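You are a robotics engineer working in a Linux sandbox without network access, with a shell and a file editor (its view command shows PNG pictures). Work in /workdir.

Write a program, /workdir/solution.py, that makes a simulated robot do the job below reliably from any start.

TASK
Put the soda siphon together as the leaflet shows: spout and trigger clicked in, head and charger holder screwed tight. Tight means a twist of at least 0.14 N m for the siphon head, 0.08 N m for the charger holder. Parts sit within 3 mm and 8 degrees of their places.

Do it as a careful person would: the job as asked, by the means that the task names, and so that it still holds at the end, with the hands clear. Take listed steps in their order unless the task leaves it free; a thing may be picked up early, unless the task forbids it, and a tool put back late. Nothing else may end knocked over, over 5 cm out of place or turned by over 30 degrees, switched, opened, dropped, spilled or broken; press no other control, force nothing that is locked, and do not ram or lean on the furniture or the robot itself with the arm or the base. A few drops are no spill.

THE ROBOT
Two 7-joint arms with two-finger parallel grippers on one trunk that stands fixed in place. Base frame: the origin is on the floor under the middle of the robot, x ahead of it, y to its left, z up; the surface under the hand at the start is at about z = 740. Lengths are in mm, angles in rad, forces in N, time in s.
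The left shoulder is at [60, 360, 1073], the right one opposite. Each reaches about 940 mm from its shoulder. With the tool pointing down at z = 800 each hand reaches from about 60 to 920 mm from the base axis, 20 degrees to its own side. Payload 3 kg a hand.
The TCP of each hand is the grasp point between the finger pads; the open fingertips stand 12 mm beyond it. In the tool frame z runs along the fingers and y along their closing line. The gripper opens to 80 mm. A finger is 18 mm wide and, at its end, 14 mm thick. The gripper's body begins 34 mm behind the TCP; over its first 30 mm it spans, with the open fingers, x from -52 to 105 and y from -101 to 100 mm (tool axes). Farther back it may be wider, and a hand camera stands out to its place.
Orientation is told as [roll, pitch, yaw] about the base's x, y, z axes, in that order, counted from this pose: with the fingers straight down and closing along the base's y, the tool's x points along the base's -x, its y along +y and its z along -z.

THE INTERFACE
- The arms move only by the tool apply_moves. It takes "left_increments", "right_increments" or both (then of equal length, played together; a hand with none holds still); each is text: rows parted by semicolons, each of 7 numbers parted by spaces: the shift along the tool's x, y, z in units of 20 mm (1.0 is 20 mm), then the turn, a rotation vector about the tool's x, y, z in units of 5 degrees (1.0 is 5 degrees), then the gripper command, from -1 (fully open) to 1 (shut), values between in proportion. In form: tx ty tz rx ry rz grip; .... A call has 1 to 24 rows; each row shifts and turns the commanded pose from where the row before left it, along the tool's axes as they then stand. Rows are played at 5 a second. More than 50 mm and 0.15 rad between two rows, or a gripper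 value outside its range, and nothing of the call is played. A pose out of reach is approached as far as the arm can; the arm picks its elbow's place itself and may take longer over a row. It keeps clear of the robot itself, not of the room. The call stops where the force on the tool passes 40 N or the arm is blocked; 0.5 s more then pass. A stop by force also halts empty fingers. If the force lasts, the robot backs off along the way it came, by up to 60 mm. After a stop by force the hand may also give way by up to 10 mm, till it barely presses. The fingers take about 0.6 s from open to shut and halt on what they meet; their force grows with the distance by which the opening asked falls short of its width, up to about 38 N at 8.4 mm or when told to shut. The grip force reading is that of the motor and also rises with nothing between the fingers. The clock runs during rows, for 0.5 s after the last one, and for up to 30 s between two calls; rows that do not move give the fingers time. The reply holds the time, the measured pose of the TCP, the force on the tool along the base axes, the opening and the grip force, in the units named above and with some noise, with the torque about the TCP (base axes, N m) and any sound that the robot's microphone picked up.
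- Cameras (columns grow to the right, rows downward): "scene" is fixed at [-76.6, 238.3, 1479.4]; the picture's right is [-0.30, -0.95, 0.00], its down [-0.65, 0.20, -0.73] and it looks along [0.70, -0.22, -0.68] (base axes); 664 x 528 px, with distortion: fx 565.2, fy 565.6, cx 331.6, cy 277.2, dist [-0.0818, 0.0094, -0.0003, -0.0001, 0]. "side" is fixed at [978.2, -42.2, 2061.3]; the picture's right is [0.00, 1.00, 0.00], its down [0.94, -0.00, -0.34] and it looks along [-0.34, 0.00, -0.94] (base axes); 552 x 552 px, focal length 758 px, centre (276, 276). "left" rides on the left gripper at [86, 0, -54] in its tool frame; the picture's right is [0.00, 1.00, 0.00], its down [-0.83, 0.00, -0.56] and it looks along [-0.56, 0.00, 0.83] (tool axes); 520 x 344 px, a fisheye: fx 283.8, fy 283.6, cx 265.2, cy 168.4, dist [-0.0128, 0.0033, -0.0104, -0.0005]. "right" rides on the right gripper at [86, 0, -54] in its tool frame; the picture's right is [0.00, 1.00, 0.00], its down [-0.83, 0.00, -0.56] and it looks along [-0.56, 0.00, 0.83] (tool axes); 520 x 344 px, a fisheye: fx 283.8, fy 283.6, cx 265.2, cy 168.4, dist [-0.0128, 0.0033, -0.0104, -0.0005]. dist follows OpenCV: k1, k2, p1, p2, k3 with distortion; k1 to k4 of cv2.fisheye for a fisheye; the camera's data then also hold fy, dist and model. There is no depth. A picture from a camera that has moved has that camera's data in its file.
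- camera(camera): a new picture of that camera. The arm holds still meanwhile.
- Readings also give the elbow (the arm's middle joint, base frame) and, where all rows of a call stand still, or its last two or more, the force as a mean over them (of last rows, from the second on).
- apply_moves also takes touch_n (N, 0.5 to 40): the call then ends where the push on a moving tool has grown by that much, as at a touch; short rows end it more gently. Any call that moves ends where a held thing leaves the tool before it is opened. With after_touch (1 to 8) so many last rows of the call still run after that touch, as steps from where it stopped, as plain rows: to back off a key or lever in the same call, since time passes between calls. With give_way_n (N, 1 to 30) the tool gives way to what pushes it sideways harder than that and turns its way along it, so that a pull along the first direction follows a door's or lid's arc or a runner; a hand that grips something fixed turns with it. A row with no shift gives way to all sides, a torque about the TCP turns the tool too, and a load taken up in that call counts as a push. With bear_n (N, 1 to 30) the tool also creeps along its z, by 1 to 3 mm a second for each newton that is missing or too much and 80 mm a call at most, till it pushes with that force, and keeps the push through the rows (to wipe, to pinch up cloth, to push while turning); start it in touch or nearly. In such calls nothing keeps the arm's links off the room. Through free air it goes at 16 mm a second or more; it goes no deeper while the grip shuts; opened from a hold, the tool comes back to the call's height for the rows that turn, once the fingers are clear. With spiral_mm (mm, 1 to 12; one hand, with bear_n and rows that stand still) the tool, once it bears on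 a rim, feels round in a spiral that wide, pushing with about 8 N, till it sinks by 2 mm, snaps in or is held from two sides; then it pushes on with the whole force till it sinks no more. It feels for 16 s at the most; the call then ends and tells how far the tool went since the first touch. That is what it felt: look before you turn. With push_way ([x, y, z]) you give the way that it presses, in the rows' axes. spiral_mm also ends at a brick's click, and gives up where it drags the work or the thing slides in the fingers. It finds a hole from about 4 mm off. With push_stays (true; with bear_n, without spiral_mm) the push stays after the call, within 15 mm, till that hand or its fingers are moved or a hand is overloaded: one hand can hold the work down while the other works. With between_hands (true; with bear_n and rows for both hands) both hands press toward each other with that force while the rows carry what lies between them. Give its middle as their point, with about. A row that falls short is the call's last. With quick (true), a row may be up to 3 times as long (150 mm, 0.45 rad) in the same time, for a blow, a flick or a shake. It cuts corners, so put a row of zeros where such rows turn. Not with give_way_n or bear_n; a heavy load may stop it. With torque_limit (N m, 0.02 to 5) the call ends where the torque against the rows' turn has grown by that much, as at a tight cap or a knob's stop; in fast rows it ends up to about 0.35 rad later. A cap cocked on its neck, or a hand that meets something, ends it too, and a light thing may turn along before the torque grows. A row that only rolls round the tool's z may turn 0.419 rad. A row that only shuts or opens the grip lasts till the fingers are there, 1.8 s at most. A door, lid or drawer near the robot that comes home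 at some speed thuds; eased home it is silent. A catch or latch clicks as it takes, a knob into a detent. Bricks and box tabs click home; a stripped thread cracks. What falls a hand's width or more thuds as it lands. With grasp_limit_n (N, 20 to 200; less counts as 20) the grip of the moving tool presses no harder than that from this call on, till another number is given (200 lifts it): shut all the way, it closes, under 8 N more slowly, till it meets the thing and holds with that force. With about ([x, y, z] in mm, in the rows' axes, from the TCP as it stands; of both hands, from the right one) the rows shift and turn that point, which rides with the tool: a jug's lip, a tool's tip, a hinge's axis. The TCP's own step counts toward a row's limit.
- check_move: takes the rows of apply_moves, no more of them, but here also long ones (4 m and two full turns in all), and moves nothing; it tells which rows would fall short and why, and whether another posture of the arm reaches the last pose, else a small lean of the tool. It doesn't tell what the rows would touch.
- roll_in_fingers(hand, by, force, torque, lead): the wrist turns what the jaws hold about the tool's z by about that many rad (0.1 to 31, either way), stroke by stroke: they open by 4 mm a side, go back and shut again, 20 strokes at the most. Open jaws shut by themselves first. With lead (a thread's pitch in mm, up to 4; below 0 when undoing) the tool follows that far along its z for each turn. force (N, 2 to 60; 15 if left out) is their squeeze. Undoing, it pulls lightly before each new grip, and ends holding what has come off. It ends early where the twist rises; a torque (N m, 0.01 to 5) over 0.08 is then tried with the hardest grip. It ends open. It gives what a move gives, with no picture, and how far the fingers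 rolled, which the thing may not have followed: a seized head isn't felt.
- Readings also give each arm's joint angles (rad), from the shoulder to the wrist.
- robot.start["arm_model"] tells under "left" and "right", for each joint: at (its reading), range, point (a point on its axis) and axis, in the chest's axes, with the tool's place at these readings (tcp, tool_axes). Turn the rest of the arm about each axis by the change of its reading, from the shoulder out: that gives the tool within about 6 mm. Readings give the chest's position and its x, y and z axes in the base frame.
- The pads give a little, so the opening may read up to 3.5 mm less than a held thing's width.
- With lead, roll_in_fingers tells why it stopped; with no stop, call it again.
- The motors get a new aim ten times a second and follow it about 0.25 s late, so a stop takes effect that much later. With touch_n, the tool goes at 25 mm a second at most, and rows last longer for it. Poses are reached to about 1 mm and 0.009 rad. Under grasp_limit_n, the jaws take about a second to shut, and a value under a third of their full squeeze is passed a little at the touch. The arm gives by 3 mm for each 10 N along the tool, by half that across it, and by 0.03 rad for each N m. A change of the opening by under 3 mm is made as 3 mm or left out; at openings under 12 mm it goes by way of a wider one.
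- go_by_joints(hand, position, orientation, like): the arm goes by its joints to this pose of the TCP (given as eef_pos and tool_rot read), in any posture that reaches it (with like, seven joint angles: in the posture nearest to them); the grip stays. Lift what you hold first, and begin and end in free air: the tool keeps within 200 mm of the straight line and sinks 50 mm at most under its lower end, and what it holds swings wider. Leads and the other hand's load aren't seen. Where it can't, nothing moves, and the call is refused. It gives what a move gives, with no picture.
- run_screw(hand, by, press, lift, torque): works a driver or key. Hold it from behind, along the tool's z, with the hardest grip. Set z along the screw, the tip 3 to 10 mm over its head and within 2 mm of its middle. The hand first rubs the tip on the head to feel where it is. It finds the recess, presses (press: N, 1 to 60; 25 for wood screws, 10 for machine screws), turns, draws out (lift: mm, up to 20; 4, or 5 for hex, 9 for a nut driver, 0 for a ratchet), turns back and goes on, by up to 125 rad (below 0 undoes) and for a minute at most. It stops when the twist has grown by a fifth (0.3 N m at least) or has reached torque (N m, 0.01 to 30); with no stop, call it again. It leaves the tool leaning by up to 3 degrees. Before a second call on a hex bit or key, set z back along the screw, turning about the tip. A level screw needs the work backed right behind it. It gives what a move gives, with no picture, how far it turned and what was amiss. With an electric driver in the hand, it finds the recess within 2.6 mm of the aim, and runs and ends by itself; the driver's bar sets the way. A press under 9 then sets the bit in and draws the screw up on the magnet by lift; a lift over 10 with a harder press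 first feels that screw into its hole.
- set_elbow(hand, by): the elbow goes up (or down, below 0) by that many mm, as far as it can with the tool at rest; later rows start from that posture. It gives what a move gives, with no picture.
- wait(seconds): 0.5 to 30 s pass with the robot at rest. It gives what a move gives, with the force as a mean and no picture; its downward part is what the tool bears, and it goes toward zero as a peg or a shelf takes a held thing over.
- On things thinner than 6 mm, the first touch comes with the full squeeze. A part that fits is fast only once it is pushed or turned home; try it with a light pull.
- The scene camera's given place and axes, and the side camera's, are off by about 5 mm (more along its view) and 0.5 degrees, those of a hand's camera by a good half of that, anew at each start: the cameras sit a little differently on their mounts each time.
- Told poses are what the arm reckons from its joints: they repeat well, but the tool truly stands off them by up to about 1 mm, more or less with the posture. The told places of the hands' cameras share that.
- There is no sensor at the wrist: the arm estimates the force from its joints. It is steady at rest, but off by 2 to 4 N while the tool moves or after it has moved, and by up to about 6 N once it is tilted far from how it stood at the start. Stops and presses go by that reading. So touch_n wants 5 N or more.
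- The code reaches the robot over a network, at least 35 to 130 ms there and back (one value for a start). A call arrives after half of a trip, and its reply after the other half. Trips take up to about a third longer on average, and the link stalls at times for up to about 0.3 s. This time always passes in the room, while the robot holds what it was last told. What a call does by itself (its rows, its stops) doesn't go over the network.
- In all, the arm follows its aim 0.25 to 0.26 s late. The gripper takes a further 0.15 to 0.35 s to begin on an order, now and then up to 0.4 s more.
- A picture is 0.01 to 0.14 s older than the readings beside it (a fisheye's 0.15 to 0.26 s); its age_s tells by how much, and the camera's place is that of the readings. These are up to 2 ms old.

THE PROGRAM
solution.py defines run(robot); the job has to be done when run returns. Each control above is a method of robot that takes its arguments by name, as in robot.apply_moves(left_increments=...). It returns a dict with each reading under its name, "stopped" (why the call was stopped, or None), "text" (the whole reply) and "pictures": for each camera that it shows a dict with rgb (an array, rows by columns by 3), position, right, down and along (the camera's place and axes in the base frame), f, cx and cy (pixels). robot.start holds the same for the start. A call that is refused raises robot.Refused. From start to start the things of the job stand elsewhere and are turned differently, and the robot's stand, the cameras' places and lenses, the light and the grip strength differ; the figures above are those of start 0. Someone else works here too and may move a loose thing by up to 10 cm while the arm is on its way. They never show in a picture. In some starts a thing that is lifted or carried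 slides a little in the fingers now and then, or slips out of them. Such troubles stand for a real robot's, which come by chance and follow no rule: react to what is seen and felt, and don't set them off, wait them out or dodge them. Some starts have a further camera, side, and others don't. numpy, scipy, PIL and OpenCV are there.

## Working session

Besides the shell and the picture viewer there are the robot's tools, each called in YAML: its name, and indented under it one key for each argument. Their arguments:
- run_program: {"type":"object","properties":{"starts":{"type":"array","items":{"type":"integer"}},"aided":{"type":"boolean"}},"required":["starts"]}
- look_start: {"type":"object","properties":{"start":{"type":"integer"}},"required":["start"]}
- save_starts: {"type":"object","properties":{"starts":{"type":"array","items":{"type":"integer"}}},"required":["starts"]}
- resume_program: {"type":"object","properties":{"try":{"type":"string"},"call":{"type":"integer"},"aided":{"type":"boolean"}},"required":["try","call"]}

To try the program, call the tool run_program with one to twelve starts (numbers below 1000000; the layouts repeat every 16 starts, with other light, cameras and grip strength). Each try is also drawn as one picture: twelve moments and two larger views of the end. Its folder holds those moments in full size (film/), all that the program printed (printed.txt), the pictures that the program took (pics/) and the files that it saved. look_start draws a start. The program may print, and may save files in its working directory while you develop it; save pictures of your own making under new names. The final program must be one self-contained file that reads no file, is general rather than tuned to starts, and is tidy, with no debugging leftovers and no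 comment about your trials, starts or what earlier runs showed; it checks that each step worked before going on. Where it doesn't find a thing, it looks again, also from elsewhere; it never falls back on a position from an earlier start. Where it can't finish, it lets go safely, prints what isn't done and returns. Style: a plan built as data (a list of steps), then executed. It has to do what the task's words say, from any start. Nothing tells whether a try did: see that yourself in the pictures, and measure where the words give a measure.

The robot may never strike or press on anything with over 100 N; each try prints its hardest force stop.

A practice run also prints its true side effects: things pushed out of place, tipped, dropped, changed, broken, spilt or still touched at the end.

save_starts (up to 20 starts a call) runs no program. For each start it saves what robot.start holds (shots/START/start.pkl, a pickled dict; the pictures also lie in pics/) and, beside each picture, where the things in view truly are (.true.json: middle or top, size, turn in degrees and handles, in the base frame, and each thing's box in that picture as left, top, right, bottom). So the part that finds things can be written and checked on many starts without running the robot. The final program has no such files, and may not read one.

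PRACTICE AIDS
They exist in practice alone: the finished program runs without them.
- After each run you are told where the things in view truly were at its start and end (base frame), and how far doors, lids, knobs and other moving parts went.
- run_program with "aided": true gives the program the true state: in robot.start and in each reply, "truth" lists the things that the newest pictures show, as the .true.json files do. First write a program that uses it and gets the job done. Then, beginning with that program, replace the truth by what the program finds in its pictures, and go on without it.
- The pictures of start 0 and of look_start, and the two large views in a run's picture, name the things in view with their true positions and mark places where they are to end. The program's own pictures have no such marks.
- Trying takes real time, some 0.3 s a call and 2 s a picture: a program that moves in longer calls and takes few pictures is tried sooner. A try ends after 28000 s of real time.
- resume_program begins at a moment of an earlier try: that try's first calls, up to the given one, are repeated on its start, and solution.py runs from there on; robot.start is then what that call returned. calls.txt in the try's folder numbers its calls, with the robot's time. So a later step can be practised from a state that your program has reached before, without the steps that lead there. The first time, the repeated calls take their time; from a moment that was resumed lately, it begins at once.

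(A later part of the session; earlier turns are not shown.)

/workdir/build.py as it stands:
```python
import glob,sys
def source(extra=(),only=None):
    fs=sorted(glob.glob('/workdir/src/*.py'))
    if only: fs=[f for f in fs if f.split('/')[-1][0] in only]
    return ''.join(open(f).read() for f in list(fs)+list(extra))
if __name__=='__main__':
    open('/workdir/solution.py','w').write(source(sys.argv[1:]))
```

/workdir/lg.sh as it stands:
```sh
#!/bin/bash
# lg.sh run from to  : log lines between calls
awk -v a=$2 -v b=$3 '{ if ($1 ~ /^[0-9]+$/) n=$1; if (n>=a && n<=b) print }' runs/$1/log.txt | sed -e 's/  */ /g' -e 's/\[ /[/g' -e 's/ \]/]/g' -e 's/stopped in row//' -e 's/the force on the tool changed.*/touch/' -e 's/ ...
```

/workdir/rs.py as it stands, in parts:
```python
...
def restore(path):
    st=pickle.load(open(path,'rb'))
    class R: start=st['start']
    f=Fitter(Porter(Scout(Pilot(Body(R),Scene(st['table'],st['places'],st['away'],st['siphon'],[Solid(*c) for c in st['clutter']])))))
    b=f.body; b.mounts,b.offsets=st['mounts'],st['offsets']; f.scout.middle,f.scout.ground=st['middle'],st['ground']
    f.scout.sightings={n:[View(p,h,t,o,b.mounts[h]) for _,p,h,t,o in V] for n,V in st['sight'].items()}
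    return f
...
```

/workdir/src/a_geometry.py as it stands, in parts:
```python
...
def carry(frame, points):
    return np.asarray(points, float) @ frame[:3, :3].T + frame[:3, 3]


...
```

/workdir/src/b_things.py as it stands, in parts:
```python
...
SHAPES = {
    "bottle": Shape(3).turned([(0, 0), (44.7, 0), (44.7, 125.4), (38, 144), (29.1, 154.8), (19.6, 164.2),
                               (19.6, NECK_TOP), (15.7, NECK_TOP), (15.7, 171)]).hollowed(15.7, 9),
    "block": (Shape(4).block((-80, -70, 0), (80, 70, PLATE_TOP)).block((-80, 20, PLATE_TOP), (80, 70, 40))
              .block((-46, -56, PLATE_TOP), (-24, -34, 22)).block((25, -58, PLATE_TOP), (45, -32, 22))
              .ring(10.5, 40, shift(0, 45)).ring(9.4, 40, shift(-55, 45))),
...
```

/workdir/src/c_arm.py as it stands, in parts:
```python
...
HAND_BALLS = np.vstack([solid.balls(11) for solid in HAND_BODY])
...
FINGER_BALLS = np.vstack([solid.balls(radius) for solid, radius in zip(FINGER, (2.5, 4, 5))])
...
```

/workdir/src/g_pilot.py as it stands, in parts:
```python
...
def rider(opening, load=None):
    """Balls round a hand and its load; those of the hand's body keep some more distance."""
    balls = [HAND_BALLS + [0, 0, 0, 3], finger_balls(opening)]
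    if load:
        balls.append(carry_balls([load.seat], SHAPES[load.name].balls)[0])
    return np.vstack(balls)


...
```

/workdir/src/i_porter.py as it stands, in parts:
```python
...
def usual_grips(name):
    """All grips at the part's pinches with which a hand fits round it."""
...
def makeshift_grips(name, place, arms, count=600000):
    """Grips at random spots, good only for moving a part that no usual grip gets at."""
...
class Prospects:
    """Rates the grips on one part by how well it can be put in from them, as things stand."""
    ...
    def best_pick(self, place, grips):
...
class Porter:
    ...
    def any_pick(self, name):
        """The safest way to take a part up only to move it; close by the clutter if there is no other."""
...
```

run_program:
  starts: [17,19,20,21,22,23,24,25,26,27,30,31]
  aided: true

```text
start 17: the program did not end by itself; ended at 766 s after 456 calls; force stops 0; side effects: none; picture: runs/021_start17/film.png
truly, at the start (base frame, mm): siphon bottle middle [406.0, -205.0, 830.0], turned -24.0 degrees; white filler sleeve middle [703.0, 20.0, 779.0], turned 53.0 degrees; orange seal middle [424.0, 54.0, 744.0], turned 110.0 degrees; dip tube middle [585.0, -32.0, 839.0], turned 179.0 degrees; soda charger middle [668.0, -107.0, 772.0], turned 144.0 degrees; siphon head middle [485.0, -29.0, 768.0], turned -128.0 degrees; steel spout middle [568.0, -143.0, 746.0], turned 67.0 degrees; red trigger middle [636.0, -176.0, 747.0], turned -139.0 degrees; charger holder middle [378.0, -51.0, 755.0], turned -68.0 degrees; leaflet middle [500.0, -541.0, 873.0], turned 0.0 degrees; leaflet middle [708.0, -328.0, 873.0], turned 179.0 degrees; drying block middle [640.0, 12.0, 760.0], turned 179.0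 degrees
truly, at the end (base frame, mm): siphon bottle middle [429.0, -216.0, 830.0], turned -93.0 degrees; white filler sleeve middle [429.0, -216.0, 882.0], turned 135.0 degrees; orange seal middle [430.0, -216.0, 918.0], turned 145.0 degrees; dip tube middle [429.0, -216.0, 846.0], turned -27.0 degrees; soda charger middle [668.0, -107.0, 772.0], turned 144.0 degrees; siphon head middle [430.0, -214.0, 933.0], turned -40.0 degrees; steel spout middle [575.0, -110.0, 746.0], turned 151.0 degrees; red trigger middle [427.0, 40.0, 747.0], turned 8.0 degrees; charger holder middle [378.0, -51.0, 755.0], turned -68.0 degrees; drying block middle [640.0, 12.0, 760.0], turned 179.0 degrees; leaflet middle [708.0, -328.0, 873.0], turned 179.0 degrees; leaflet middle [500.0, -541.0, 873.0], turned 0.0 degrees
Trying to have the trigger within easy reach: the trigger is not where it was
Trying to screw the head tight: the right hand finds no place to watch from
Trying to screw the head tight: the right hand finds no place to watch from

start 19: the program ran to its end; ended at 1194 s after 698 calls; force stops 0; side effects: none; picture: runs/021_start19/film.png
truly, at the start (base frame, mm): siphon bottle middle [502.0, -147.0, 830.0], turned -169.0 degrees; white filler sleeve middle [628.0, -214.0, 771.0], turned -174.0 degrees; orange seal middle [851.0, -56.0, 744.0], turned -63.0 degrees; dip tube middle [608.0, -86.0, 839.0], turned 176.0 degrees; soda charger middle [693.0, -185.0, 772.0], turned -114.0 degrees; siphon head middle [364.0, -129.0, 768.0], turned 18.0 degrees; steel spout middle [589.0, 10.0, 752.0], turned 172.0 degrees; red trigger middle [628.0, -160.0, 747.0], turned -95.0 degrees; charger holder middle [281.0, -49.0, 755.0], turned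 65.0 degrees; leaflet middle [697.0, -348.0, 873.0], turned 180.0 degrees; drying block middle [666.0, -45.0, 760.0], turned 176.0 degrees; leaflet middle [500.0, -591.0, 873.0], turned 0.0 degrees
truly, at the end (base frame, mm): siphon bottle middle [517.0, -151.0, 830.0], turned 141.0 degrees; white filler sleeve middle [517.0, -151.0, 882.0], turned -89.0 degrees; orange seal middle [516.0, -151.0, 918.0], turned 52.0 degrees; dip tube middle [516.0, -151.0, 846.0], turned 69.0 degrees; soda charger middle [517.0, -150.0, 983.0], turned -120.0 degrees; siphon head middle [516.0, -153.0, 933.0], turned 174.0 degrees; steel spout middle [522.0, -99.0, 950.0], turned 173.0 degrees; red trigger middle [511.0, -204.0, 954.0], turned 173.0 degrees; charger holder middle [517.0, -151.0, 986.0], turned -79.0 degrees
Trying to click the trigger in: the trigger leaves no room for the right hand
The siphon is put together.
calls 698 clock 1194 cpu 191 views 118

start 20: the program ran to its end; ended at 1053 s after 625 calls; force stops 0; side effects: none; picture: runs/021_start20/film.png
truly, at the start (base frame, mm): siphon bottle middle [413.0, -42.0, 830.0], turned -35.0 degrees; white filler sleeve middle [516.0, 91.0, 771.0], turned 86.0 degrees; orange seal middle [299.0, 49.0, 744.0], turned 80.0 degrees; dip tube middle [609.0, 35.0, 839.0], turned 178.0 degrees; soda charger middle [815.0, 106.0, 772.0], turned 34.0 degrees; siphon head middle [406.0, 98.0, 768.0], turned 180.0 degrees; steel spout middle [571.0, 134.0, 746.0], turned 84.0 degrees; red trigger middle [654.0, -41.0, 747.0], turned 61.0 degrees; charger holder middle [252.0, 120.0, 755.0], turned 22.0 degrees; leaflet middle [716.0, -207.0, 873.0], turned -177.0 degrees; drying block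 middle [666.0, 78.0, 760.0], turned 178.0 degrees
truly, at the end (base frame, mm): siphon bottle middle [427.0, -49.0, 830.0], turned -64.0 degrees; white filler sleeve middle [427.0, -50.0, 882.0], turned 102.0 degrees; orange seal middle [427.0, -50.0, 918.0], turned 121.0 degrees; dip tube middle [427.0, -50.0, 846.0], turned -82.0 degrees; soda charger middle [427.0, -49.0, 983.0], turned 5.0 degrees; siphon head middle [426.0, -51.0, 933.0], turned 151.0 degrees; steel spout middle [452.0, -4.0, 950.0], turned 152.0 degrees; red trigger middle [401.0, -97.0, 954.0], turned 152.0 degrees; charger holder middle [427.0, -49.0, 986.0], turned 61.0 degrees
Trying to click the spout in: the spout is not where it was
The siphon is put together.
calls 625 clock 1053 cpu 196 views 106

start 21: the program ran to its end; ended at 1381 s after 789 calls; force stops 0; side effects: none; picture: runs/021_start21/film.png
truly, at the start (base frame, mm): siphon bottle middle [514.0, -101.0, 830.0], turned -1.0 degrees; white filler sleeve middle [825.0, -94.0, 771.0], turned -126.0 degrees; orange seal middle [639.0, -197.0, 744.0], turned -31.0 degrees; dip tube middle [633.0, -113.0, 839.0], turned -172.0 degrees; soda charger middle [729.0, -174.0, 772.0], turned -154.0 degrees; siphon head middle [398.0, -156.0, 768.0], turned -103.0 degrees; steel spout middle [771.0, 30.0, 746.0], turned 126.0 degrees; red trigger middle [456.0, -8.0, 747.0], turned 176.0 degrees; charger holder middle [275.0, -101.0, 755.0], turned 177.0 degrees; leaflet middle [695.0, -352.0, 873.0], turned -177.0 degrees; leaflet middle [500.0, -591.0, 873.0], turned 0.0 degrees; drying block middle [681.0, -61.0, 760.0], turned -172.0 degrees
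truly, at the end (base frame, mm): siphon bottle middle [531.0, -112.0, 830.0], turned -55.0 degrees; white filler sleeve middle [530.0, -111.0, 882.0], turned 29.0 degrees; orange seal middle [530.0, -111.0, 918.0], turned -113.0 degrees; dip tube middle [531.0, -110.0, 846.0], turned -99.0 degrees; soda charger middle [531.0, -112.0, 983.0], turned 98.0 degrees; siphon head middle [531.0, -110.0, 933.0], turned -9.0 degrees; steel spout middle [523.0, -163.0, 950.0], turned -8.0 degrees; red trigger middle [539.0, -58.0, 954.0], turned -8.0 degrees; charger holder middle [531.0, -112.0, 986.0], turned 96.0 degrees
Trying to put the seal into the neck: the seal slipped out of the right hand
Trying to click the spout in: the spout is not where it was
Trying to stand the charger in the head: the charger slipped out of the right hand
Trying to stand the charger in the head: no hand can get at the charger
Trying to set the holder over the charger: the holder lies otherwise than it did
The siphon is put together.
calls 789 clock 1380 cpu 258 views 140

start 22: the program ran to its end; ended at 1105 s after 651 calls; force stops 0; side effects: none; picture: runs/021_start22/film.png
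truly, at the start (base frame, mm): siphon bottle middle [375.0, 58.0, 830.0], turned -76.0 degrees; white filler sleeve middle [648.0, -43.0, 771.0], turned -98.0 degrees; orange seal middle [466.0, -31.0, 744.0], turned -130.0 degrees; dip tube middle [701.0, 24.0, 839.0], turned 179.0 degrees; soda charger middle [627.0, 130.0, 772.0], turned -124.0 degrees; siphon head middle [559.0, -10.0, 768.0], turned 137.0 degrees; steel spout middle [810.0, -101.0, 746.0], turned -17.0 degrees; red trigger middle [654.0, -110.0, 747.0], turned -119.0 degrees; charger holder middle [599.0, 73.0, 755.0], turned -177.0 degrees; leaflet middle [730.0, -263.0, 873.0], turned 178.0 degrees; leaflet middle [550.0, -491.0, 873.0], turned 0.0 degrees
truly, at the end (base frame, mm): siphon bottle middle [393.0, 43.0, 830.0], turned -111.0 degrees; white filler sleeve middle [393.0, 43.0, 882.0], turned -108.0 degrees; orange seal middle [393.0, 44.0, 918.0], turned -96.0 degrees; dip tube middle [392.0, 43.0, 846.0], turned 42.0 degrees; soda charger middle [392.0, 43.0, 983.0], turned -159.0 degrees; siphon head middle [391.0, 42.0, 933.0], turned 146.0 degrees; steel spout middle [422.0, 87.0, 950.0], turned 147.0 degrees; red trigger middle [362.0, -1.0, 954.0], turned 147.0 degrees; charger holder middle [393.0, 43.0, 986.0], turned 117.0 degrees
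The siphon is put together.
calls 651 clock 1105 cpu 207 views 111

start 23: the program ran to its end; ended at 1448 s after 824 calls; force stops 0; side effects: none; picture: runs/021_start23/film.png
truly, at the start (base frame, mm): siphon bottle middle [574.0, -194.0, 830.0], turned -63.0 degrees; white filler sleeve middle [688.0, -222.0, 771.0], turned 32.0 degrees; orange seal middle [461.0, -259.0, 744.0], turned 168.0 degrees; dip tube middle [685.0, -150.0, 839.0], turned -180.0 degrees; soda charger middle [622.0, -23.0, 772.0], turned -1.0 degrees; siphon head middle [341.0, -288.0, 768.0], turned -41.0 degrees; steel spout middle [891.0, -177.0, 746.0], turned -80.0 degrees; red trigger middle [561.0, -64.0, 747.0], turned 37.0 degrees; charger holder middle [367.0, -88.0, 755.0], turned -148.0 degrees; leaflet middle [695.0, -391.0, 873.0], turned 179.0 degrees; leaflet middle [550.0, -641.0, 873.0], turned 0.0 degrees
truly, at the end (base frame, mm): siphon bottle middle [609.0, -215.0, 830.0], turned -146.0 degrees; white filler sleeve middle [610.0, -215.0, 882.0], turned 71.0 degrees; orange seal middle [610.0, -215.0, 918.0], turned 155.0 degrees; dip tube middle [612.0, -215.0, 846.0], turned 34.0 degrees; soda charger middle [609.0, -215.0, 983.0], turned 138.0 degrees; siphon head middle [610.0, -214.0, 933.0], turned -38.0 degrees; steel spout middle [577.0, -256.0, 950.0], turned -38.0 degrees; red trigger middle [643.0, -173.0, 954.0], turned -38.0 degrees; charger holder middle [609.0, -215.0, 986.0], turned 98.0 degrees
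Trying to put the sleeve into the bottle's neck: the sleeve slipped out of the right hand
Trying to have the spout within easy reach: the spout is not where it was
Trying to have the spout within easy reach: the spout slipped out of the right hand
Trying to screw the head tight: the right hand finds no place to watch from
Trying to screw the head tight: the right hand finds no place to watch from
Trying to screw the head tight: the head is stiff but sits 0.1 mm high, 3.4 mm aside and 0 degrees askew
The siphon is put together.
calls 824 clock 1448 cpu 273 views 141

start 24: the program ran to its end; ended at 1466 s after 856 calls; force stops 1, the hardest at 40 N; side effects: none; picture: runs/021_start24/film.png
truly, at the start (base frame, mm): siphon bottle middle [297.0, -63.0, 830.0], turned -91.0 degrees; white filler sleeve middle [796.0, -50.0, 771.0], turned 89.0 degrees; orange seal middle [482.0, -32.0, 744.0], turned 90.0 degrees; dip tube middle [579.0, -81.0, 839.0], turned 170.0 degrees; soda charger middle [840.0, 65.0, 772.0], turned -179.0 degrees; siphon head middle [405.0, 17.0, 768.0], turned 16.0 degrees; steel spout middle [791.0, 43.0, 746.0], turned -95.0 degrees; red trigger middle [638.0, -165.0, 747.0], turned 109.0 degrees; charger holder middle [465.0, -136.0, 755.0], turned 74.0 degrees; leaflet middle [697.0, -308.0, 873.0], turned 178.0 degrees; leaflet middle [500.0, -541.0, 873.0], turned 0.0 degrees; drying block middle [641.0, -45.0, 760.0], turned 170.0 degrees
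truly, at the end (base frame, mm): siphon bottle middle [349.0, -119.0, 830.0], turned 168.0 degrees; white filler sleeve middle [350.0, -119.0, 882.0], turned -163.0 degrees; orange seal middle [350.0, -119.0, 918.0], turned -103.0 degrees; dip tube middle [349.0, -120.0, 846.0], turned -118.0 degrees; soda charger middle [349.0, -119.0, 983.0], turned -174.0 degrees; siphon head middle [349.0, -121.0, 933.0], turned -176.0 degrees; steel spout middle [345.0, -67.0, 950.0], turned -174.0 degrees; red trigger middle [352.0, -173.0, 954.0], turned -176.0 degrees; charger holder middle [349.0, -119.0, 986.0], turned -5.0 degrees
Trying to set the head on the neck: the head slipped out of the right hand
Trying to screw the head tight: the left hand was stopped: stopped in row 3 (left hand): the force on the tool passed its limit at 40 N (the readings are from after the stop); the commanded pose is now the measured one
Trying to screw the head tight: the siphon is not where it was
Trying to click the trigger in: the trigger slipped out of the left hand
Trying to screw the holder tight: the siphon is not where it was
Trying to screw the holder tight: the siphon is not where it was
The siphon is put together.
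calls 856 clock 1466 cpu 314 views 150

start 25: the program ran to its end; ended at 1056 s after 623 calls; force stops 0; side effects: none; picture: runs/021_start25/film.png
truly, at the start (base frame, mm): siphon bottle middle [337.0, -31.0, 830.0], turned -38.0 degrees; white filler sleeve middle [618.0, 88.0, 779.0], turned -66.0 degrees; orange seal middle [492.0, -50.0, 744.0], turned -157.0 degrees; dip tube middle [654.0, -1.0, 839.0], turned -168.0 degrees; soda charger middle [707.0, -65.0, 772.0], turned 27.0 degrees; siphon head middle [498.0, 22.0, 768.0], turned 104.0 degrees; steel spout middle [517.0, 97.0, 746.0], turned 133.0 degrees; red trigger middle [728.0, 70.0, 755.0], turned 34.0 degrees; charger holder middle [337.0, 106.0, 755.0], turned 176.0 degrees; leaflet middle [667.0, -262.0, 873.0], turned -175.0 degrees; leaflet middle [500.0, -491.0, 873.0], turned 0.0 degrees; drying block middle [698.0, 54.0, 760.0], turned -168.0 degrees
truly, at the end (base frame, mm): siphon bottle middle [349.0, -43.0, 830.0], turned -71.0 degrees; white filler sleeve middle [348.0, -43.0, 882.0], turned -40.0 degrees; orange seal middle [348.0, -44.0, 918.0], turned 124.0 degrees; dip tube middle [348.0, -43.0, 846.0], turned 75.0 degrees; soda charger middle [349.0, -43.0, 983.0], turned 39.0 degrees; siphon head middle [349.0, -45.0, 933.0], turned -168.0 degrees; steel spout middle [338.0, 8.0, 950.0], turned -168.0 degrees; red trigger middle [360.0, -96.0, 954.0], turned -167.0 degrees; charger holder middle [349.0, -43.0, 986.0], turned -77.0 degrees
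The siphon is put together.
calls 623 clock 1056 cpu 176 views 103

start 26: the program ran to its end; ended at 1699 s after 990 calls; force stops 0; side effects: sf head on the floor; picture: runs/021_start26/film.png
truly, at the start (base frame, mm): siphon bottle middle [504.0, -292.0, 830.0], turned -30.0 degrees; white filler sleeve middle [585.0, -95.0, 771.0], turned 15.0 degrees; orange seal middle [651.0, -256.0, 744.0], turned 24.0 degrees; dip tube middle [759.0, -133.0, 839.0], turned 160.0 degrees; soda charger middle [820.0, -233.0, 772.0], turned 83.0 degrees; siphon head middle [466.0, -133.0, 768.0], turned -179.0 degrees; steel spout middle [691.0, -166.0, 746.0], turned 30.0 degrees; red trigger middle [791.0, -81.0, 755.0], turned -20.0 degrees; charger holder middle [558.0, -172.0, 755.0], turned 91.0 degrees; leaflet middle [600.0, -641.0, 873.0], turned 0.0 degrees; leaflet middle [810.0, -399.0, 873.0], turned 180.0 degrees
truly, at the end (base frame, mm): siphon bottle middle [504.0, -292.0, 830.0], turned -30.0 degrees; white filler sleeve middle [504.0, -292.0, 882.0], turned 15.0 degrees; orange seal middle [503.0, -292.0, 918.0], turned 90.0 degrees; dip tube middle [503.0, -293.0, 846.0], turned 45.0 degrees; soda charger middle [820.0, -233.0, 772.0], turned 83.0 degrees; siphon head middle [480.0, -1060.0, 24.0], turned -163.0 degrees; steel spout middle [691.0, -166.0, 746.0], turned 30.0 degrees; red trigger middle [640.0, -92.0, 747.0], turned 8.0 degrees; charger holder middle [558.0, -172.0, 755.0], turned 91.0 degrees
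Trying to set the head on the neck: the head slipped out of the right hand
Trying to set the head on the neck: no hand can get at the head
Trying to set the head on the neck: the head is nowhere to be seen
Trying to set the head on the neck: the head is nowhere to be seen
Trying to set the head on the neck: the head is nowhere to be seen
Trying to set the head on the neck: the head is nowhere to be seen
Trying to set the head on the neck: the head is nowhere to be seen
Trying to set the head on the neck: the head is nowhere to be seen
Trying to set the head on the neck: the head is nowhere to be seen
Trying to set the head on the neck: the head is nowhere to be seen
Trying to set the head on the neck: the head is nowhere to be seen
Trying to set the head on the neck: the head is nowhere to be seen
Not done: set the head on the neck; screw the head tight; click the spout in; click the trigger in; stand the charger in the head; set the holder over the charger; screw the holder tight
calls 990 clock 1699 cpu 1506 views 285

start 27: the program ran to its end; ended at 1094 s after 664 calls; force stops 0; side effects: none; picture: runs/021_start27/film.png
truly, at the start (base frame, mm): siphon bottle middle [449.0, -24.0, 830.0], turned 17.0 degrees; white filler sleeve middle [809.0, -21.0, 771.0], turned -93.0 degrees; orange seal middle [319.0, -11.0, 744.0], turned 53.0 degrees; dip tube middle [635.0, 0.0, 839.0], turned 180.0 degrees; soda charger middle [611.0, -86.0, 772.0], turned 3.0 degrees; siphon head middle [415.0, 99.0, 768.0], turned -70.0 degrees; steel spout middle [830.0, 53.0, 746.0], turned 16.0 degrees; red trigger middle [722.0, -93.0, 747.0], turned 176.0 degrees; charger holder middle [521.0, 104.0, 755.0], turned 7.0 degrees; leaflet middle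 [691.0, -250.0, 873.0], turned -180.0 degrees; leaflet middle [500.0, -491.0, 873.0], turned 0.0 degrees; drying block middle [690.0, 45.0, 760.0], turned 180.0 degrees
truly, at the end (base frame, mm): siphon bottle middle [449.0, -33.0, 830.0], turned -5.0 degrees; white filler sleeve middle [449.0, -32.0, 882.0], turned 170.0 degrees; orange seal middle [449.0, -33.0, 918.0], turned -73.0 degrees; dip tube middle [448.0, -33.0, 846.0], turned -110.0 degrees; soda charger middle [449.0, -33.0, 983.0], turned -168.0 degrees; siphon head middle [449.0, -31.0, 933.0], turned 9.0 degrees; steel spout middle [457.0, -84.0, 950.0], turned 8.0 degrees; red trigger middle [441.0, 21.0, 954.0], turned 9.0 degrees; charger holder middle [449.0, -33.0, 986.0], turned 9.0 degrees
Trying to stand the charger in the head: the charger is not where it was
Trying to stand the charger in the head: no hand can get at the charger
The siphon is put together.
calls 664 clock 1094 cpu 202 views 116

start 30: the program ran to its end; ended at 950 s after 592 calls; force stops 0; side effects: none; picture: runs/021_start30/film.png
truly, at the start (base frame, mm): siphon bottle middle [510.0, 324.0, 830.0], turned 22.0 degrees; white filler sleeve middle [445.0, 192.0, 771.0], turned 163.0 degrees; orange seal middle [648.0, 405.0, 744.0], turned -3.0 degrees; dip tube middle [567.0, 462.0, 839.0], turned -138.0 degrees; soda charger middle [695.0, 436.0, 772.0], turned 109.0 degrees; siphon head middle [437.0, 434.0, 768.0], turned -56.0 degrees; steel spout middle [668.0, 637.0, 746.0], turned 64.0 degrees; red trigger middle [515.0, 512.0, 755.0], turned -117.0 degrees; charger holder middle [271.0, 253.0, 755.0], turned 139.0 degrees; drying block middle [578.0, 533.0, 760.0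], turned -138.0 degrees
truly, at the end (base frame, mm): siphon bottle middle [526.0, 328.0, 830.0], turned 4.0 degrees; white filler sleeve middle [527.0, 328.0, 882.0], turned -54.0 degrees; orange seal middle [527.0, 327.0, 918.0], turned -22.0 degrees; dip tube middle [526.0, 327.0, 846.0], turned -137.0 degrees; soda charger middle [526.0, 328.0, 983.0], turned -121.0 degrees; siphon head middle [527.0, 329.0, 933.0], turned -48.0 degrees; steel spout middle [488.0, 293.0, 950.0], turned -46.0 degrees; red trigger middle [565.0, 365.0, 954.0], turned -47.0 degrees; charger holder middle [526.0, 328.0, 986.0], turned -33.0 degrees
Trying to click the trigger in: go_by_joints was refused: it found no way there; nothing moved
The siphon is put together.
calls 589 clock 950 cpu 146 views 98

start 31: the program ran to its end; ended at 1175 s after 740 calls; force stops 0; side effects: none; picture: runs/021_start31/film.png
truly, at the start (base frame, mm): siphon bottle middle [458.0, -22.0, 830.0], turned 49.0 degrees; white filler sleeve middle [850.0, -98.0, 771.0], turned -56.0 degrees; orange seal middle [634.0, -96.0, 744.0], turned 41.0 degrees; dip tube middle [725.0, -4.0, 839.0], turned -179.0 degrees; soda charger middle [713.0, -115.0, 772.0], turned -24.0 degrees; siphon head middle [331.0, 32.0, 768.0], turned 168.0 degrees; steel spout middle [610.0, 119.0, 746.0], turned 23.0 degrees; red trigger middle [637.0, 22.0, 747.0], turned 131.0 degrees; charger holder middle [511.0, 103.0, 755.0], turned -63.0 degrees; leaflet middle [741.0, -264.0, 873.0], turned -176.0 degrees; leaflet middle [550.0, -491.0, 873.0], turned 0.0 degrees
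truly, at the end (base frame, mm): siphon bottle middle [476.0, -30.0, 830.0], turned 23.0 degrees; white filler sleeve middle [476.0, -31.0, 882.0], turned 125.0 degrees; orange seal middle [476.0, -31.0, 918.0], turned -13.0 degrees; dip tube middle [475.0, -32.0, 846.0], turned 165.0 degrees; soda charger middle [476.0, -29.0, 983.0], turned -3.0 degrees; siphon head middle [475.0, -32.0, 933.0], turned 151.0 degrees; steel spout middle [501.0, 16.0, 950.0], turned 151.0 degrees; red trigger middle [449.0, -77.0, 954.0], turned 150.0 degrees; charger holder middle [476.0, -30.0, 986.0], turned 30.0 degrees
Trying to click the spout in: the spout does not go in
The siphon is put together.
calls 740 clock 1175 cpu 190 views 121
```

```bash
cd /workdir; ls runs/021_start17; tail -5 runs/021_start17/calls.txt | cut -c1-300; cat runs/021_start17/printed.txt | tail -20; ./lg.sh 021_start17 395 470 200 | grep -v "^ *T " | tail -90
```

```text
calls.txt
film
film.png
log.txt
pics
printed.txt
solution.py
state100.pkl
state135.pkl
state180.pkl
state220.pkl
state280.pkl
state317.pkl
state456.pkl
state66.pkl
452 764.3 s apply_moves
453 765.3 s wait
454 765.3 s camera
455 766.4 s wait
456 766.4 s camera
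Trying to have the trigger within easy reach: the trigger is not where it was
Trying to screw the head tight: the right hand finds no place to watch from
Trying to screw the head tight: the right hand finds no place to watch from
395 t676 ap8 l [405.3 -205.4 979.8] [0.2 0.2 -73.5] F [-0.3, -1.3, 0.8] Mz -0.31 op 65.5 q7 -0.14 
396 t677 ap3 touch=10 l [403.1 -204.3 954.6] [-0.3 0.2 -74.] F [-0.4, -0.7, 0.7] Mz -0.07 op 65.5 q7 -0.15 
397 t678 ap1 l [403.3 -204.3 953.3] [-0.3 0.2 -74.] F [-0.3, -1.1, 1.1] Mz -0.14 op 65.5 q7 -0.14 
398 t679 ap1 l [403.6 -205.3 953.4] [-0.3 0.2 -74.] F [-0.3, -1.8, 0.3] Mz -0.14 op 65.5 q7 -0.14 
399 t680 ap1 l [404.7 -204.9 953.5] [-0.3 0.2 -74.] F [0.0, -1.8, 0.5] Mz -0.2 op 65.5 q7 -0.15 
400 t681 ap6 touch=7 l [403.8 -204. 935.6] [0.1 0. -74.1] F [-1.3, -1.4, 0.6] Mz -0.22 op 65.5 q7 -0.14 
401 t683 ap1 grasp=200 l [404. -204. 935.8] [0. 0. -74.] F [-0.8, -0.7, 0.5] Mz -0.17 op 49.6 q7 -0.14 
> stroke left head
402 t685 ap5 bear_=15 torqu=0.25 l [405.1 -205. 935.2] [0.1 0.1 179.2] F [1.3, -0.3, 15.4] Mz -0.29 op 49.6 q7 -1.87 
403 t689 ap18 bear_=29 torqu=0.25 l [405.3 -206.4 934.2] [0. 0.9 126.3] F [-0.1, -2.1, 2.2] Mz -0.25 op 49.6 q7 -2.71 STOP  15 (left hand): torque
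404 t693 ap10 bear_=29 torqu=0.25 l [407.3 -208.8 933.6] [-0.4 1.6 107.1] F [0.1, -1.1, 3.3] Mz -0.33 op 49.6 q7 -3.02 STOP  10 (left hand): torque
 = stroke False turned 1092 cpu0
405 t694 ap1 l [407.3 -208.8 933.6] [-0.4 1.6 107.1] F [-0.7, -1.0, 2.0] Mz -0.32 op 65.8 q7 -3.02 
406 t696 ap4 l [406.5 -207.5 978.4] [-0.4 1.7 107.1] F [-0.9, -0.6, 0.5] Mz -0.48 op 65.8 q7 -3.05 
408 look l view 75
 track head 0.62 mid [406. -205.5 932.8] [406.6 -207.4 904.8] z[0.0, 0.0, 1.0] yaw-162.1 moved [2.7 -2.9 0.2] [0. 0. 0.7]
409 t700 ap9 l [406.2 -208.1 979.2] [0.4 -1.8 -71.7] F [-0.2, -1.1, 0.6] Mz -0.41 op 65.8 q7 -0.09 
410 t701 ap3 touch=10 l [407.6 -207.8 952.1] [0.2 0. -72.5] F [0.0, -0.1, -0.1] Mz -0.12 op 65.8 q7 -0.1 
411 t702 ap1 l [406.5 -207.4 952.9] [0.2 0. -72.5] F [-0.1, -0.6, -0.4] Mz -0.25 op 65.8 q7 -0.1 
412 t704 ap7 touch=7 l [406.9 -207.4 934.8] [-0.4 0.5 -71.9] F [-1.0, -1.0, 0.3] Mz -0.09 op 65.8 q7 -0.09 
413 t705 ap1 grasp=200 l [407.2 -207.4 934.6] [-0.4 0.5 -71.9] F [-0.9, -0.8, 0.4] Mz -0.11 op 49.6 q7 -0.09 
> stroke left head
414 t708 ap23 bear_=29 torqu=0.25 l [408.1 -210.2 933.] [0. -0.5 -95.1] F [0.2, 0.2, 1.0] Mz -0.29 op 49.3 q7 -0.46 STOP  7 (left hand): torque
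415 t709 ap10 bear_=29 torqu=0.25 l [409.8 -213.4 932.7] [0.1 -0.9 -101.8] F [-1.6, 0.1, 2.3] Mz -0.21 op 49.6 q7 -0.57 STOP  5 (left hand): torque
416 t711 ap10 bear_=29 torqu=0.25 l [410.7 -214.7 932.8] [0. -1. -105.4] F [-0.7, 0.7, 1.6] Mz -0.27 op 49.6 q7 -0.63 STOP  3 (left hand): torque
 = stroke True turned 1125 cpu0
417 t712 ap1 l [410.5 -214.7 933.2] [0.1 -1. -105.4] F [-0.9, -0.1, 1.2] Mz -0.29 op 65.2 q7 -0.63 
418 t713 ap4 l [411.1 -214.3 977.6] [0.1 -1. -105.4] F [-0.9, -0.8, 0.0] Mz -0.43 op 65.5 q7 -0.65 
> watch left
!! watch the right hand finds no place to watch from
> recover
>> withdraw
419 t716 ap6 l [411.4 -214.2 1087.6] [0.1 -1. -105.4] F [0.1, -0.1, 0.1] Mz -0.39 op 65.5 q7 -0.69 
420 t717 go1 l [406.8 -206.8 1087.9] [-0.3 0. -105.3] F [-0.6, -1.6, -0.5] Mz -0.28 op 65.5 q7 -0.81 
421 t719 ap5 l [407.1 -207.6 979.9] [0.2 0.1 -105.7] F [-0.8, -0.5, 1.2] Mz -0.32 op 65.5 q7 -0.8 
422 t720 ap1 l [407. -207.4 979.8] [0.1 0.1 -105.7] F [-0.7, -0.7, 0.4] Mz -0.35 op 65.5 q7 -0.8 
424 look l view 76
 track head 0.62 mid [419.9 -216. 933.2] [419.5 -217.9 905.2] z[0.0, 0.0, 1.0] yaw167.1 moved [12.8 -10.5 0.6] [0. 0. 2.7]
425 t722 ap1 l [406.9 -207.4 979.7] [0.1 0.1 -102.9] F [-0.7, -0.2, 1.4] Mz -0.24 op 65.5 q7 -0.76 
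426 t724 ap4 touch=10 l [419.7 -218.2 953.3] [0.1 0.1 -103.] F [-2.3, -1.1, -0.4] Mz -0.13 op 65.5 q7 -0.76 
427 t726 ap7 touch=7 l [419.1 -218. 934.4] [-0.3 -0.1 -103.] F [-0.5, -0.1, 0.6] Mz -0.13 op 65.5 q7 -0.77 
428 t727 ap1 grasp=200 l [419.1 -218. 934.4] [-0.3 -0.1 -103.] F [-0.6, -0.1, 0.5] Mz -0.13 op 49.6 q7 -0.77 
> stroke left head
429 t728 ap23 bear_=29 torqu=0.25 l [419.2 -218.7 934.4] [-0.2 -0.4 -106.5] F [-1.8, -1.3, 2.2] Mz -0.17 op 49.6 q7 -0.83 STOP  3 (left hand): torque
430 t730 ap10 bear_=29 torqu=0.25 l [421.2 -220.5 934.6] [0. -0.6 -111.] F [-1.8, 0.2, 2.7] Mz -0.22 op 49.6 q7 -0.9 STOP  3 (left hand): torque
431 t731 ap10 bear_=29 torqu=0.25 l [422.8 -222. 934.2] [0.2 -0.9 -114.2] F [-1.5, -0.6, 1.9] Mz -0.09 op 49.6 q7 -0.95 STOP  4 (left hand): torque
 = stroke True turned 1137 cpu0
432 t732 ap1 l [422.9 -222.1 934.2] [0.2 -0.9 -114.2] F [-0.6, -0.6, 0.8] Mz -0.12 op 65.8 q7 -0.95 
433 t733 ap4 l [423.5 -220.8 978.6] [0.2 -0.9 -114.2] F [0.5, -0.7, 0.8] Mz -0.23 op 65.8 q7 -0.95 
> watch left
!! watch the right hand finds no place to watch from
> recover
>> withdraw
434 t736 ap6 l [423.6 -221.3 1087.] [0.2 -0.9 -114.2] F [-0.1, -1.4, 0.0] Mz -0.28 op 65.8 q7 -0.96 
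435 t739 go1 l [299.9 521. 1253.1] [-0.2 -0.1 0.1] F [-2.0, 0.1, 0.2] Mz -0.29 op 65.8 q7 -0.57 
436 t741 go1 r [419.7 -218.3 1086.5] [0.1 0. 66.1] F [-1.4, 2.6, -2.0] Mz 0.12 op 79.8 q7 -0.78 
437 t743 ap5 r [419.2 -218.6 980.4] [0.1 -0.1 66.] F [0.2, 0.3, 0.2] Mz 0.02 op 79.8 q7 -0.78 
438 t744 ap1 r [419.3 -218.6 980.4] [0.1 -0.1 65.5] F [0.1, 0.4, 0.5] Mz 0.0 op 65.8 q7 -0.77 
440 look r view 77
 track head 0.68 mid [423.8 -219.5 933.1] [423. -221.4 905.1] z[0.0, 0.0, 1.0] yaw156.2 moved [3.5 -3.4 -0.1] [0. 0. 0.3]
441 t746 ap1 r [419.6 -218.5 980.5] [0.1 -0.1 66.4] F [0.1, 0.1, 0.0] Mz -0.01 op 65.8 q7 -0.79 
442 t748 ap3 touch=10 r [422.8 -220.9 952.6] [-0.2 0.3 66.3] F [-1.2, 1.7, -1.4] Mz -0.04 op 65.8 q7 -0.78 
443 t749 ap6 touch=7 r [422.3 -220.9 936.] [0.1 -0.1 66.4] F [-0.9, 2.0, -1.0] Mz -0.04 op 65.8 q7 -0.8 
444 t751 ap1 grasp=200 r [422.8 -221. 936.1] [0.2 -0.1 66.4] F [0.0, 1.6, -1.0] Mz -0.06 op 49.6 q7 -0.8 
> stroke right head
445 t752 ap23 bear_=29 torqu=0.25 r [424.6 -219.2 935.9] [0. -0.5 59.8] F [-1.1, 1.1, 1.0] Mz -0.07 op 49.6 q7 -0.69 STOP  3 (right hand): torque
446 t754 ap10 bear_=29 torqu=0.25 r [427.2 -216.1 935.8] [-0.1 -0.8 53.6] F [-1.9, 2.0, 0.5] Mz 0.04 op 49.6 q7 -0.58 STOP  4 (right hand): torque
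447 t755 ap10 bear_=29 torqu=0.25 r [429.5 -215.3 935.7] [-0.1 -1.1 49.9] F [-1.7, 3.2, 0.7] Mz -0.03 op 49.6 q7 -0.52 STOP  4 (right hand): torque
 = stroke True turned 1153 cpu0
448 t756 ap1 r [429.4 -215.3 935.7] [-0.2 -1.1 49.9] F [-2.6, 2.3, -0.7] Mz -0.08 op 65.5 q7 -0.52 
449 t758 ap4 r [429. -215.9 980.] [-0.2 -1.1 49.9] F [-0.2, 0.7, -1.4] Mz -0.11 op 65.5 q7 -0.52 
> watch right
450 t759 ap1 l [299.9 520.5 1253.4] [-0.1 -0.1 0.] F [0.4, -0.6, -0.2] Mz -0.22 op 79.8 q7 -0.57 
451 t762 go1 l [423. -35.8 1112.5] [-0.1 -43.8 -89.9] F [-1.7, 0.3, 0.1] Mz 0.1 op 79.8 q7 -1.51 
452 t764 ap8 l [422.9 -96.3 988.4] [-0.2 -43.7 -89.8] F [-1.9, -0.1, -0.4] Mz 0.0 op 79.8 q7 -1.85 
 = watch 230 cpu0
454 look r view 78
456 look l view 79
 track head 0.61 mid [430.3 -213.7 933.3] [429.1 -215.2 905.3] z[0.0, 0.0, 1.0] yaw140.2 moved [6.1 6.1 0.3] [0. 0. 0.5]
 track head 0.61 mid [430.3 -213.7 933.3] [429.1 -215.1 905.3] z[0.0, -0.0, 1.0] yaw140.2 moved [-0. 0.1 -0.] [-0.1 -0.1 0.]
 = misfit head 0.2 mm high, 0.1 mm aside and 0 degrees askew
==== click the spout in (after call 456)
> insert spout
>> plan_pick
>>> any_pick spout
```

```bash
cd /workdir && free -m; cat rs.py; cat pl9.py; cat dev.py; dmesg 2>/dev/null | tail -5; ls -la --time-style=full-iso runs/021_start17/ runs/021_start26 | cut -c24-
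```

```text
               total        used        free      shared  buff/cache   available
Mem:            3984         342        2871          13        1002        3642
Swap:              0           0           0
import sys; sys.ONLY='abcdefghij'
from dev import *
def restore(path):
    st=pickle.load(open(path,'rb'))
    class R: start=st['start']
    f=Fitter(Porter(Scout(Pilot(Body(R),Scene(st['table'],st['places'],st['away'],st['siphon'],[Solid(*c) for c in st['clutter']])))))
    b=f.body; b.mounts,b.offsets=st['mounts'],st['offsets']; f.scout.middle,f.scout.ground=st['middle'],st['ground']
    f.scout.sightings={n:[View(p,h,t,o,b.mounts[h]) for _,p,h,t,o in V] for n,V in st['sight'].items()}
    return f
def tilt(T): return round(angle_between(T[:3,2],-Z))
from rs import *
from pl1 import simulate
for path,n,move in (('runs/019_start22/state385.pkl','spout',None),('runs/019_start22/state213.pkl','spout',None),('runs/019_start19/state102.pkl','seal',(875,-7.8)),('runs/019_start23/state683.pkl','holder',None))[slice(*map(int,sys.argv[1:]))]:
    f=restore(path)
    if move: f.scene.places[n][:2,3]=move
    f.scene.away.clear(); print(f.scene.places[n][:3,3],simulate(f.porter,n),flush=True)
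import build,pickle,time,sys,glob,json
exec(build.source(only=getattr(sys,'ONLY',None)))
np.set_printoptions(precision=2,suppress=True,linewidth=200)
def mkviews(D):
    off={h:np.mean([d['pic']['position']-(pose(d['tool'][:3,3],axes_zy(d['pic']['along'],d['pic']['down'])@CAMERA_MOUNT[:3,:3].T)@CAMERA_MOUNT)[:3,3] for d in D if d['hand']==h],0) for h in HANDS}
    V=[]
    for d in D:
        p=d['pic']; T=pose(p['position']-off[d['hand']],axes_zy(p['along'],p['down']))@inverse(CAMERA_MOUNT)
        v=View(p,d['hand'],T,d.get('opening',80)); v.tag=d['tag']; v.truth=d.get('truth'); V.append(v)
    return V
def apply_cal(V,mounts,offs):
    for v in V:
        v.tool=pose(offs[v.hand])@v.tool; v.frame=v.tool@mounts[v.hand]; v.__dict__.pop('free',None)
def draw(view,shape,place,half=60,scale=4,blockers=(),centre=None,text=''):
    pts,px,n,w=view.outline(shape,place,blockers)
    c=view.project(carry(place,shape.middle) if centre is None else centre); x0,y0=np.round(c).astype(int)-half
    im=cv2.warpAffine(view.rgb[:,:,::-1],np.array([[scale,0,-(x0-0.5)*scale-0.5],[0,scale,-(y0-0.5)*scale-0.5]],float),(int(2*half*scale),int(2*half*scale)),flags=cv2.INTER_CUBIC)
    for p in px:
        q=(p-[x0-0.5,y0-0.5])*scale-0.5; cv2.circle(im,(int(round(q[0])),int(round(q[1]))),1,(0,255,0),-1)
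    cv2.putText(im,text,(3,13),0,0.45,(0,255,255),1)
    return im
def sheet(ims,out,cols):
    ims=list(ims)
    while len(ims)%cols: ims.append(ims[0]*0)
    cv2.imwrite(out,np.vstack([np.hstack(ims[i:i+cols]) for i in range(0,len(ims),cols)]))
def loadv(f):
    V=[]
    for d in pickle.load(open(f,'rb')):
        v=View(d['pic'],d['hand'],d['tool'],d['opening']); v.frame=d['frame']; v.tag=d['tag']; v.n=d['n']; v.truth=d.get('truth'); v.fits=d.get('fits',[]); V.append(v)
    return V
def drawfits(v,fits,half=100,scale=2.5,centre=None,text=''):
    c=v.project(np.array(centre,float)) if centre is not None else np.array([260,172]); x0,y0=np.round(c).astype(int)-half
    im=cv2.warpAffine(v.rgb[:,:,::-1],np.array([[scale,0,-(x0-0.5)*scale-0.5],[0,scale,-(y0-0.5)*scale-0.5]],float),(int(2*half*scale),int(2*half*scale)),flags=cv2.INTER_CUBIC)
    for k,(n,P) in enumerate(fits):
        for p in v.outline(SHAPES[n],P)[1]:
            q=(p-[x0-0.5,y0-0.5])*scale-0.5; cv2.circle(im,(int(round(q[0])),int(round(q[1]))),1,[(0,255,0),(255,0,255),(0,255,255),(255,255,0)][k%4],-1)
    cv2.putText(im,text,(3,13),0,0.45,(0,255,255),1)
    return im
NAMES={'siphon bottle':'bottle','white filler sleeve':'sleeve','orange seal':'seal','dip tube':'tube','soda charger':'charger','siphon head':'head','steel spout':'spout','red trigger':'trigger','charger holder':'holder','drying block':'block'}
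def survey_file(s): return glob.glob(f'/workdir/runs/01[67]_start{s}/data.pkl')[0]
def survey(s):
    import os
    V=loadv(survey_file(s)); f=f'/workdir/v/cal{s}.pkl'
    if not os.path.exists(f): pickle.dump(calibrate(V),open(f,'wb'))
    m,o,spots=pickle.load(open(f,'rb')); apply_cal(V,m,o); T={}
    for v in V:
        for t in v.truth or []: T[NAMES.get(t['name'],t['name']+str(round(t['yaw'],-1)))]=t
    return V,T,spots


nt    4096 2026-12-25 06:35:44.222279729 +0000 .
nt    4096 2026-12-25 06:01:37.990940953 +0000 ..
nt    9856 1970-01-01 00:00:00.000000000 +0000 calls.txt
nt    4096 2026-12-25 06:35:44.050279737 +0000 film
nt 1601111 1970-01-01 00:00:00.000000000 +0000 film.png
nt   61456 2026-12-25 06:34:43.542282454 +0000 log.txt
nt    4096 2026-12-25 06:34:38.462380791 +0000 pics
nt     230 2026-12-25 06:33:26.606285910 +0000 printed.txt
nt  115871 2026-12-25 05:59:23.071262656 +0000 solution.py
nt 5919875 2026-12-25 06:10:11.078348581 +0000 state100.pkl
nt 5919770 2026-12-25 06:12:40.506341871 +0000 state135.pkl
nt 5919665 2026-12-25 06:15:35.898333994 +0000 state180.pkl
nt 7531282 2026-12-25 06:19:11.042324332 +0000 state220.pkl
nt 9680326 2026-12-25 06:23:55.520052940 +0000 state280.pkl
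nt 9680384 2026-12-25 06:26:30.631574395 +0000 state317.pkl
nt 9680394 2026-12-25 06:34:41.106282564 +0000 state456.pkl
nt 5919816 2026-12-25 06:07:16.382356427 +0000 state66.pkl



nt      4096 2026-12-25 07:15:56.574171393 +0000 .
nt      4096 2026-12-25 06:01:37.990940953 +0000 ..
nt     20846 1970-01-01 00:00:00.000000000 +0000 calls.txt
nt 153619260 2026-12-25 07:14:49.586174402 +0000 data.pkl
nt      4096 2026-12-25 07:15:56.470171398 +0000 film
nt   1501907 1970-01-01 00:00:00.000000000 +0000 film.png
nt     62843 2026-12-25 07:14:49.401640794 +0000 log.txt
nt     20480 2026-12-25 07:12:10.840504134 +0000 pics
nt      1036 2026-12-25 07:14:49.401640794 +0000 printed.txt
nt    115871 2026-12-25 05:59:16.897806742 +0000 solution.py
nt   5919721 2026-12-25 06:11:05.570346134 +0000 state103.pkl
nt   5919613 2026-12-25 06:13:23.718339930 +0000 state139.pkl
nt   5919508 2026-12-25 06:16:30.396792941 +0000 state180.pkl
nt   8068388 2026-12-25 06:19:11.014324333 +0000 state219.pkl
nt   5919662 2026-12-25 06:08:04.058354286 +0000 state66.pkl
nt   6993769 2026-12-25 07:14:27.670175386 +0000 state989.pkl
```

```bash
cd /workdir && cat > m1.py <<'E'
from rs import *
import resource, tracemalloc
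f=restore('runs/021_start17/state456.pkl')
print('base', resource.getrusage(0).ru_maxrss//1024)
t=time.time(); p=Prospects(f.pilot,'spout'); pk=p.best_pick(f.scene.places['spout'],usual_grips('spout')); print(pk.merit, time.time()-t, resource.getrusage(0).ru_maxrss//1024)
t=time.time(); g=makeshift_grips('spout',f.scene.places['spout'],f.body.arms.values()); print(len(g), time.time()-t, resource.getrusage(0).ru_maxrss//1024)
t=time.time(); pk=f.porter.any_pick('spout'); print(pk.route.merit, time.time()-t, resource.getrusage(0).ru_maxrss//1024)
print(len(rider(30)), len(HAND_BALLS), len(FINGER_BALLS))
print({n:carry(p,SHAPES[n].middle) for n,p in f.scene.places.items()})
E
OMP_NUM_THREADS=1 python3 m1.py; grep "====\|!!\|= plan_\|= any_pick\|= stroke\|misfit\|heard" runs/021_start17/log.txt | cut -c1-200
```

```text
base 92
-24.147033135478974 1.5659077167510986 99
2918 2.2528772354125977 333
-2.1470331354789733 14.870917558670044 334
686 362 162
{'bottle': array([ 429.06, -215.22,  830.09]), 'block': array([640.83,  12.38, 759.63]), 'tube': array([ 429.06, -215.22,  846.19]), 'head': array([ 430.34, -213.68,  933.09]), 'holder': array([378.41, -50.46, 754.7 ]), 'sleeve': array([ 429.06, -215.22,  883.19]), 'seal': array([ 429.06, -215.22,  919.19]), 'trigger': array([426.59,  40.08, 747.2 ]), 'spout': array([ 576.03, -110.04,  745.83]), 'charger': array([ 668.52, -106.9 ,  772.82])}
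==== find the parts (after call 0)
==== put the sleeve into the bottle's neck (after call 66)
   = plan_pick sleeve left tilt 0 merit -0.0 -3.4 w30 final True firm True cpu5
   = misfit sleeve 0.6 mm high, 0.7 mm aside and 0 degrees askew
==== put the seal into the neck (after call 100)
   = plan_pick seal left tilt 0 merit 0.0 -3.4 w29.8 final True firm True cpu6
   = misfit seal 0.4 mm high, 1.4 mm aside and 2 degrees askew
==== put the dip tube through the seal (after call 135)
   = plan_pick tube left tilt 0 merit -0.5 -3.5 w17.8 final True firm True cpu6
   = misfit tube -0.8 mm high, 2.0 mm aside and 0 degrees askew
==== have the spout within easy reach (after call 180)
   = any_pick spout left tilt 5 merit -0.5 w28.4 firm True at [ 1.  -1.   2.4] cpu12
   = plan_drop [ 592.4 -120.2  755. ] z[0.07, -0.04, -1.0] yaw150.0 merit -10.8 cpu5
==== have the trigger within easy reach (after call 220)
   = any_pick trigger right tilt 3 merit -4.0 w12.0 firm False at [ 2.5 37.9 20.3] cpu8
!! confirm the trigger is not where it was
   = any_pick trigger right tilt 3 merit -3.5 w8.0 firm False at [ 5.3 16.5 16.3] cpu8
   = plan_drop [415.3  40.6 761.6] z[0.04, -0.02, -1.0] yaw-84.1 merit -8.0 cpu2
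==== have the charger within easy reach (after call 280)
==== have the holder within easy reach (after call 280)
==== set the head on the neck (after call 280)
   = plan_pick head left tilt 0 merit 0.0 -0.1 w49.8 final True firm True cpu1
   = misfit head 6.1 mm high, 0.3 mm aside and 1 degrees askew
==== screw the head tight (after call 317)
   = stroke False turned 179 cpu0
   = stroke False turned 355 cpu0
   = stroke False turned 547 cpu0
   = stroke False turned 730 cpu0
   = stroke False turned 913 cpu0
   = stroke False turned 1092 cpu0
   = stroke True turned 1125 cpu0
!! watch the right hand finds no place to watch from
   = stroke True turned 1137 cpu0
!! watch the right hand finds no place to watch from
   = stroke True turned 1153 cpu0
   = misfit head 0.2 mm high, 0.1 mm aside and 0 degrees askew
==== click the spout in (after call 456)
```

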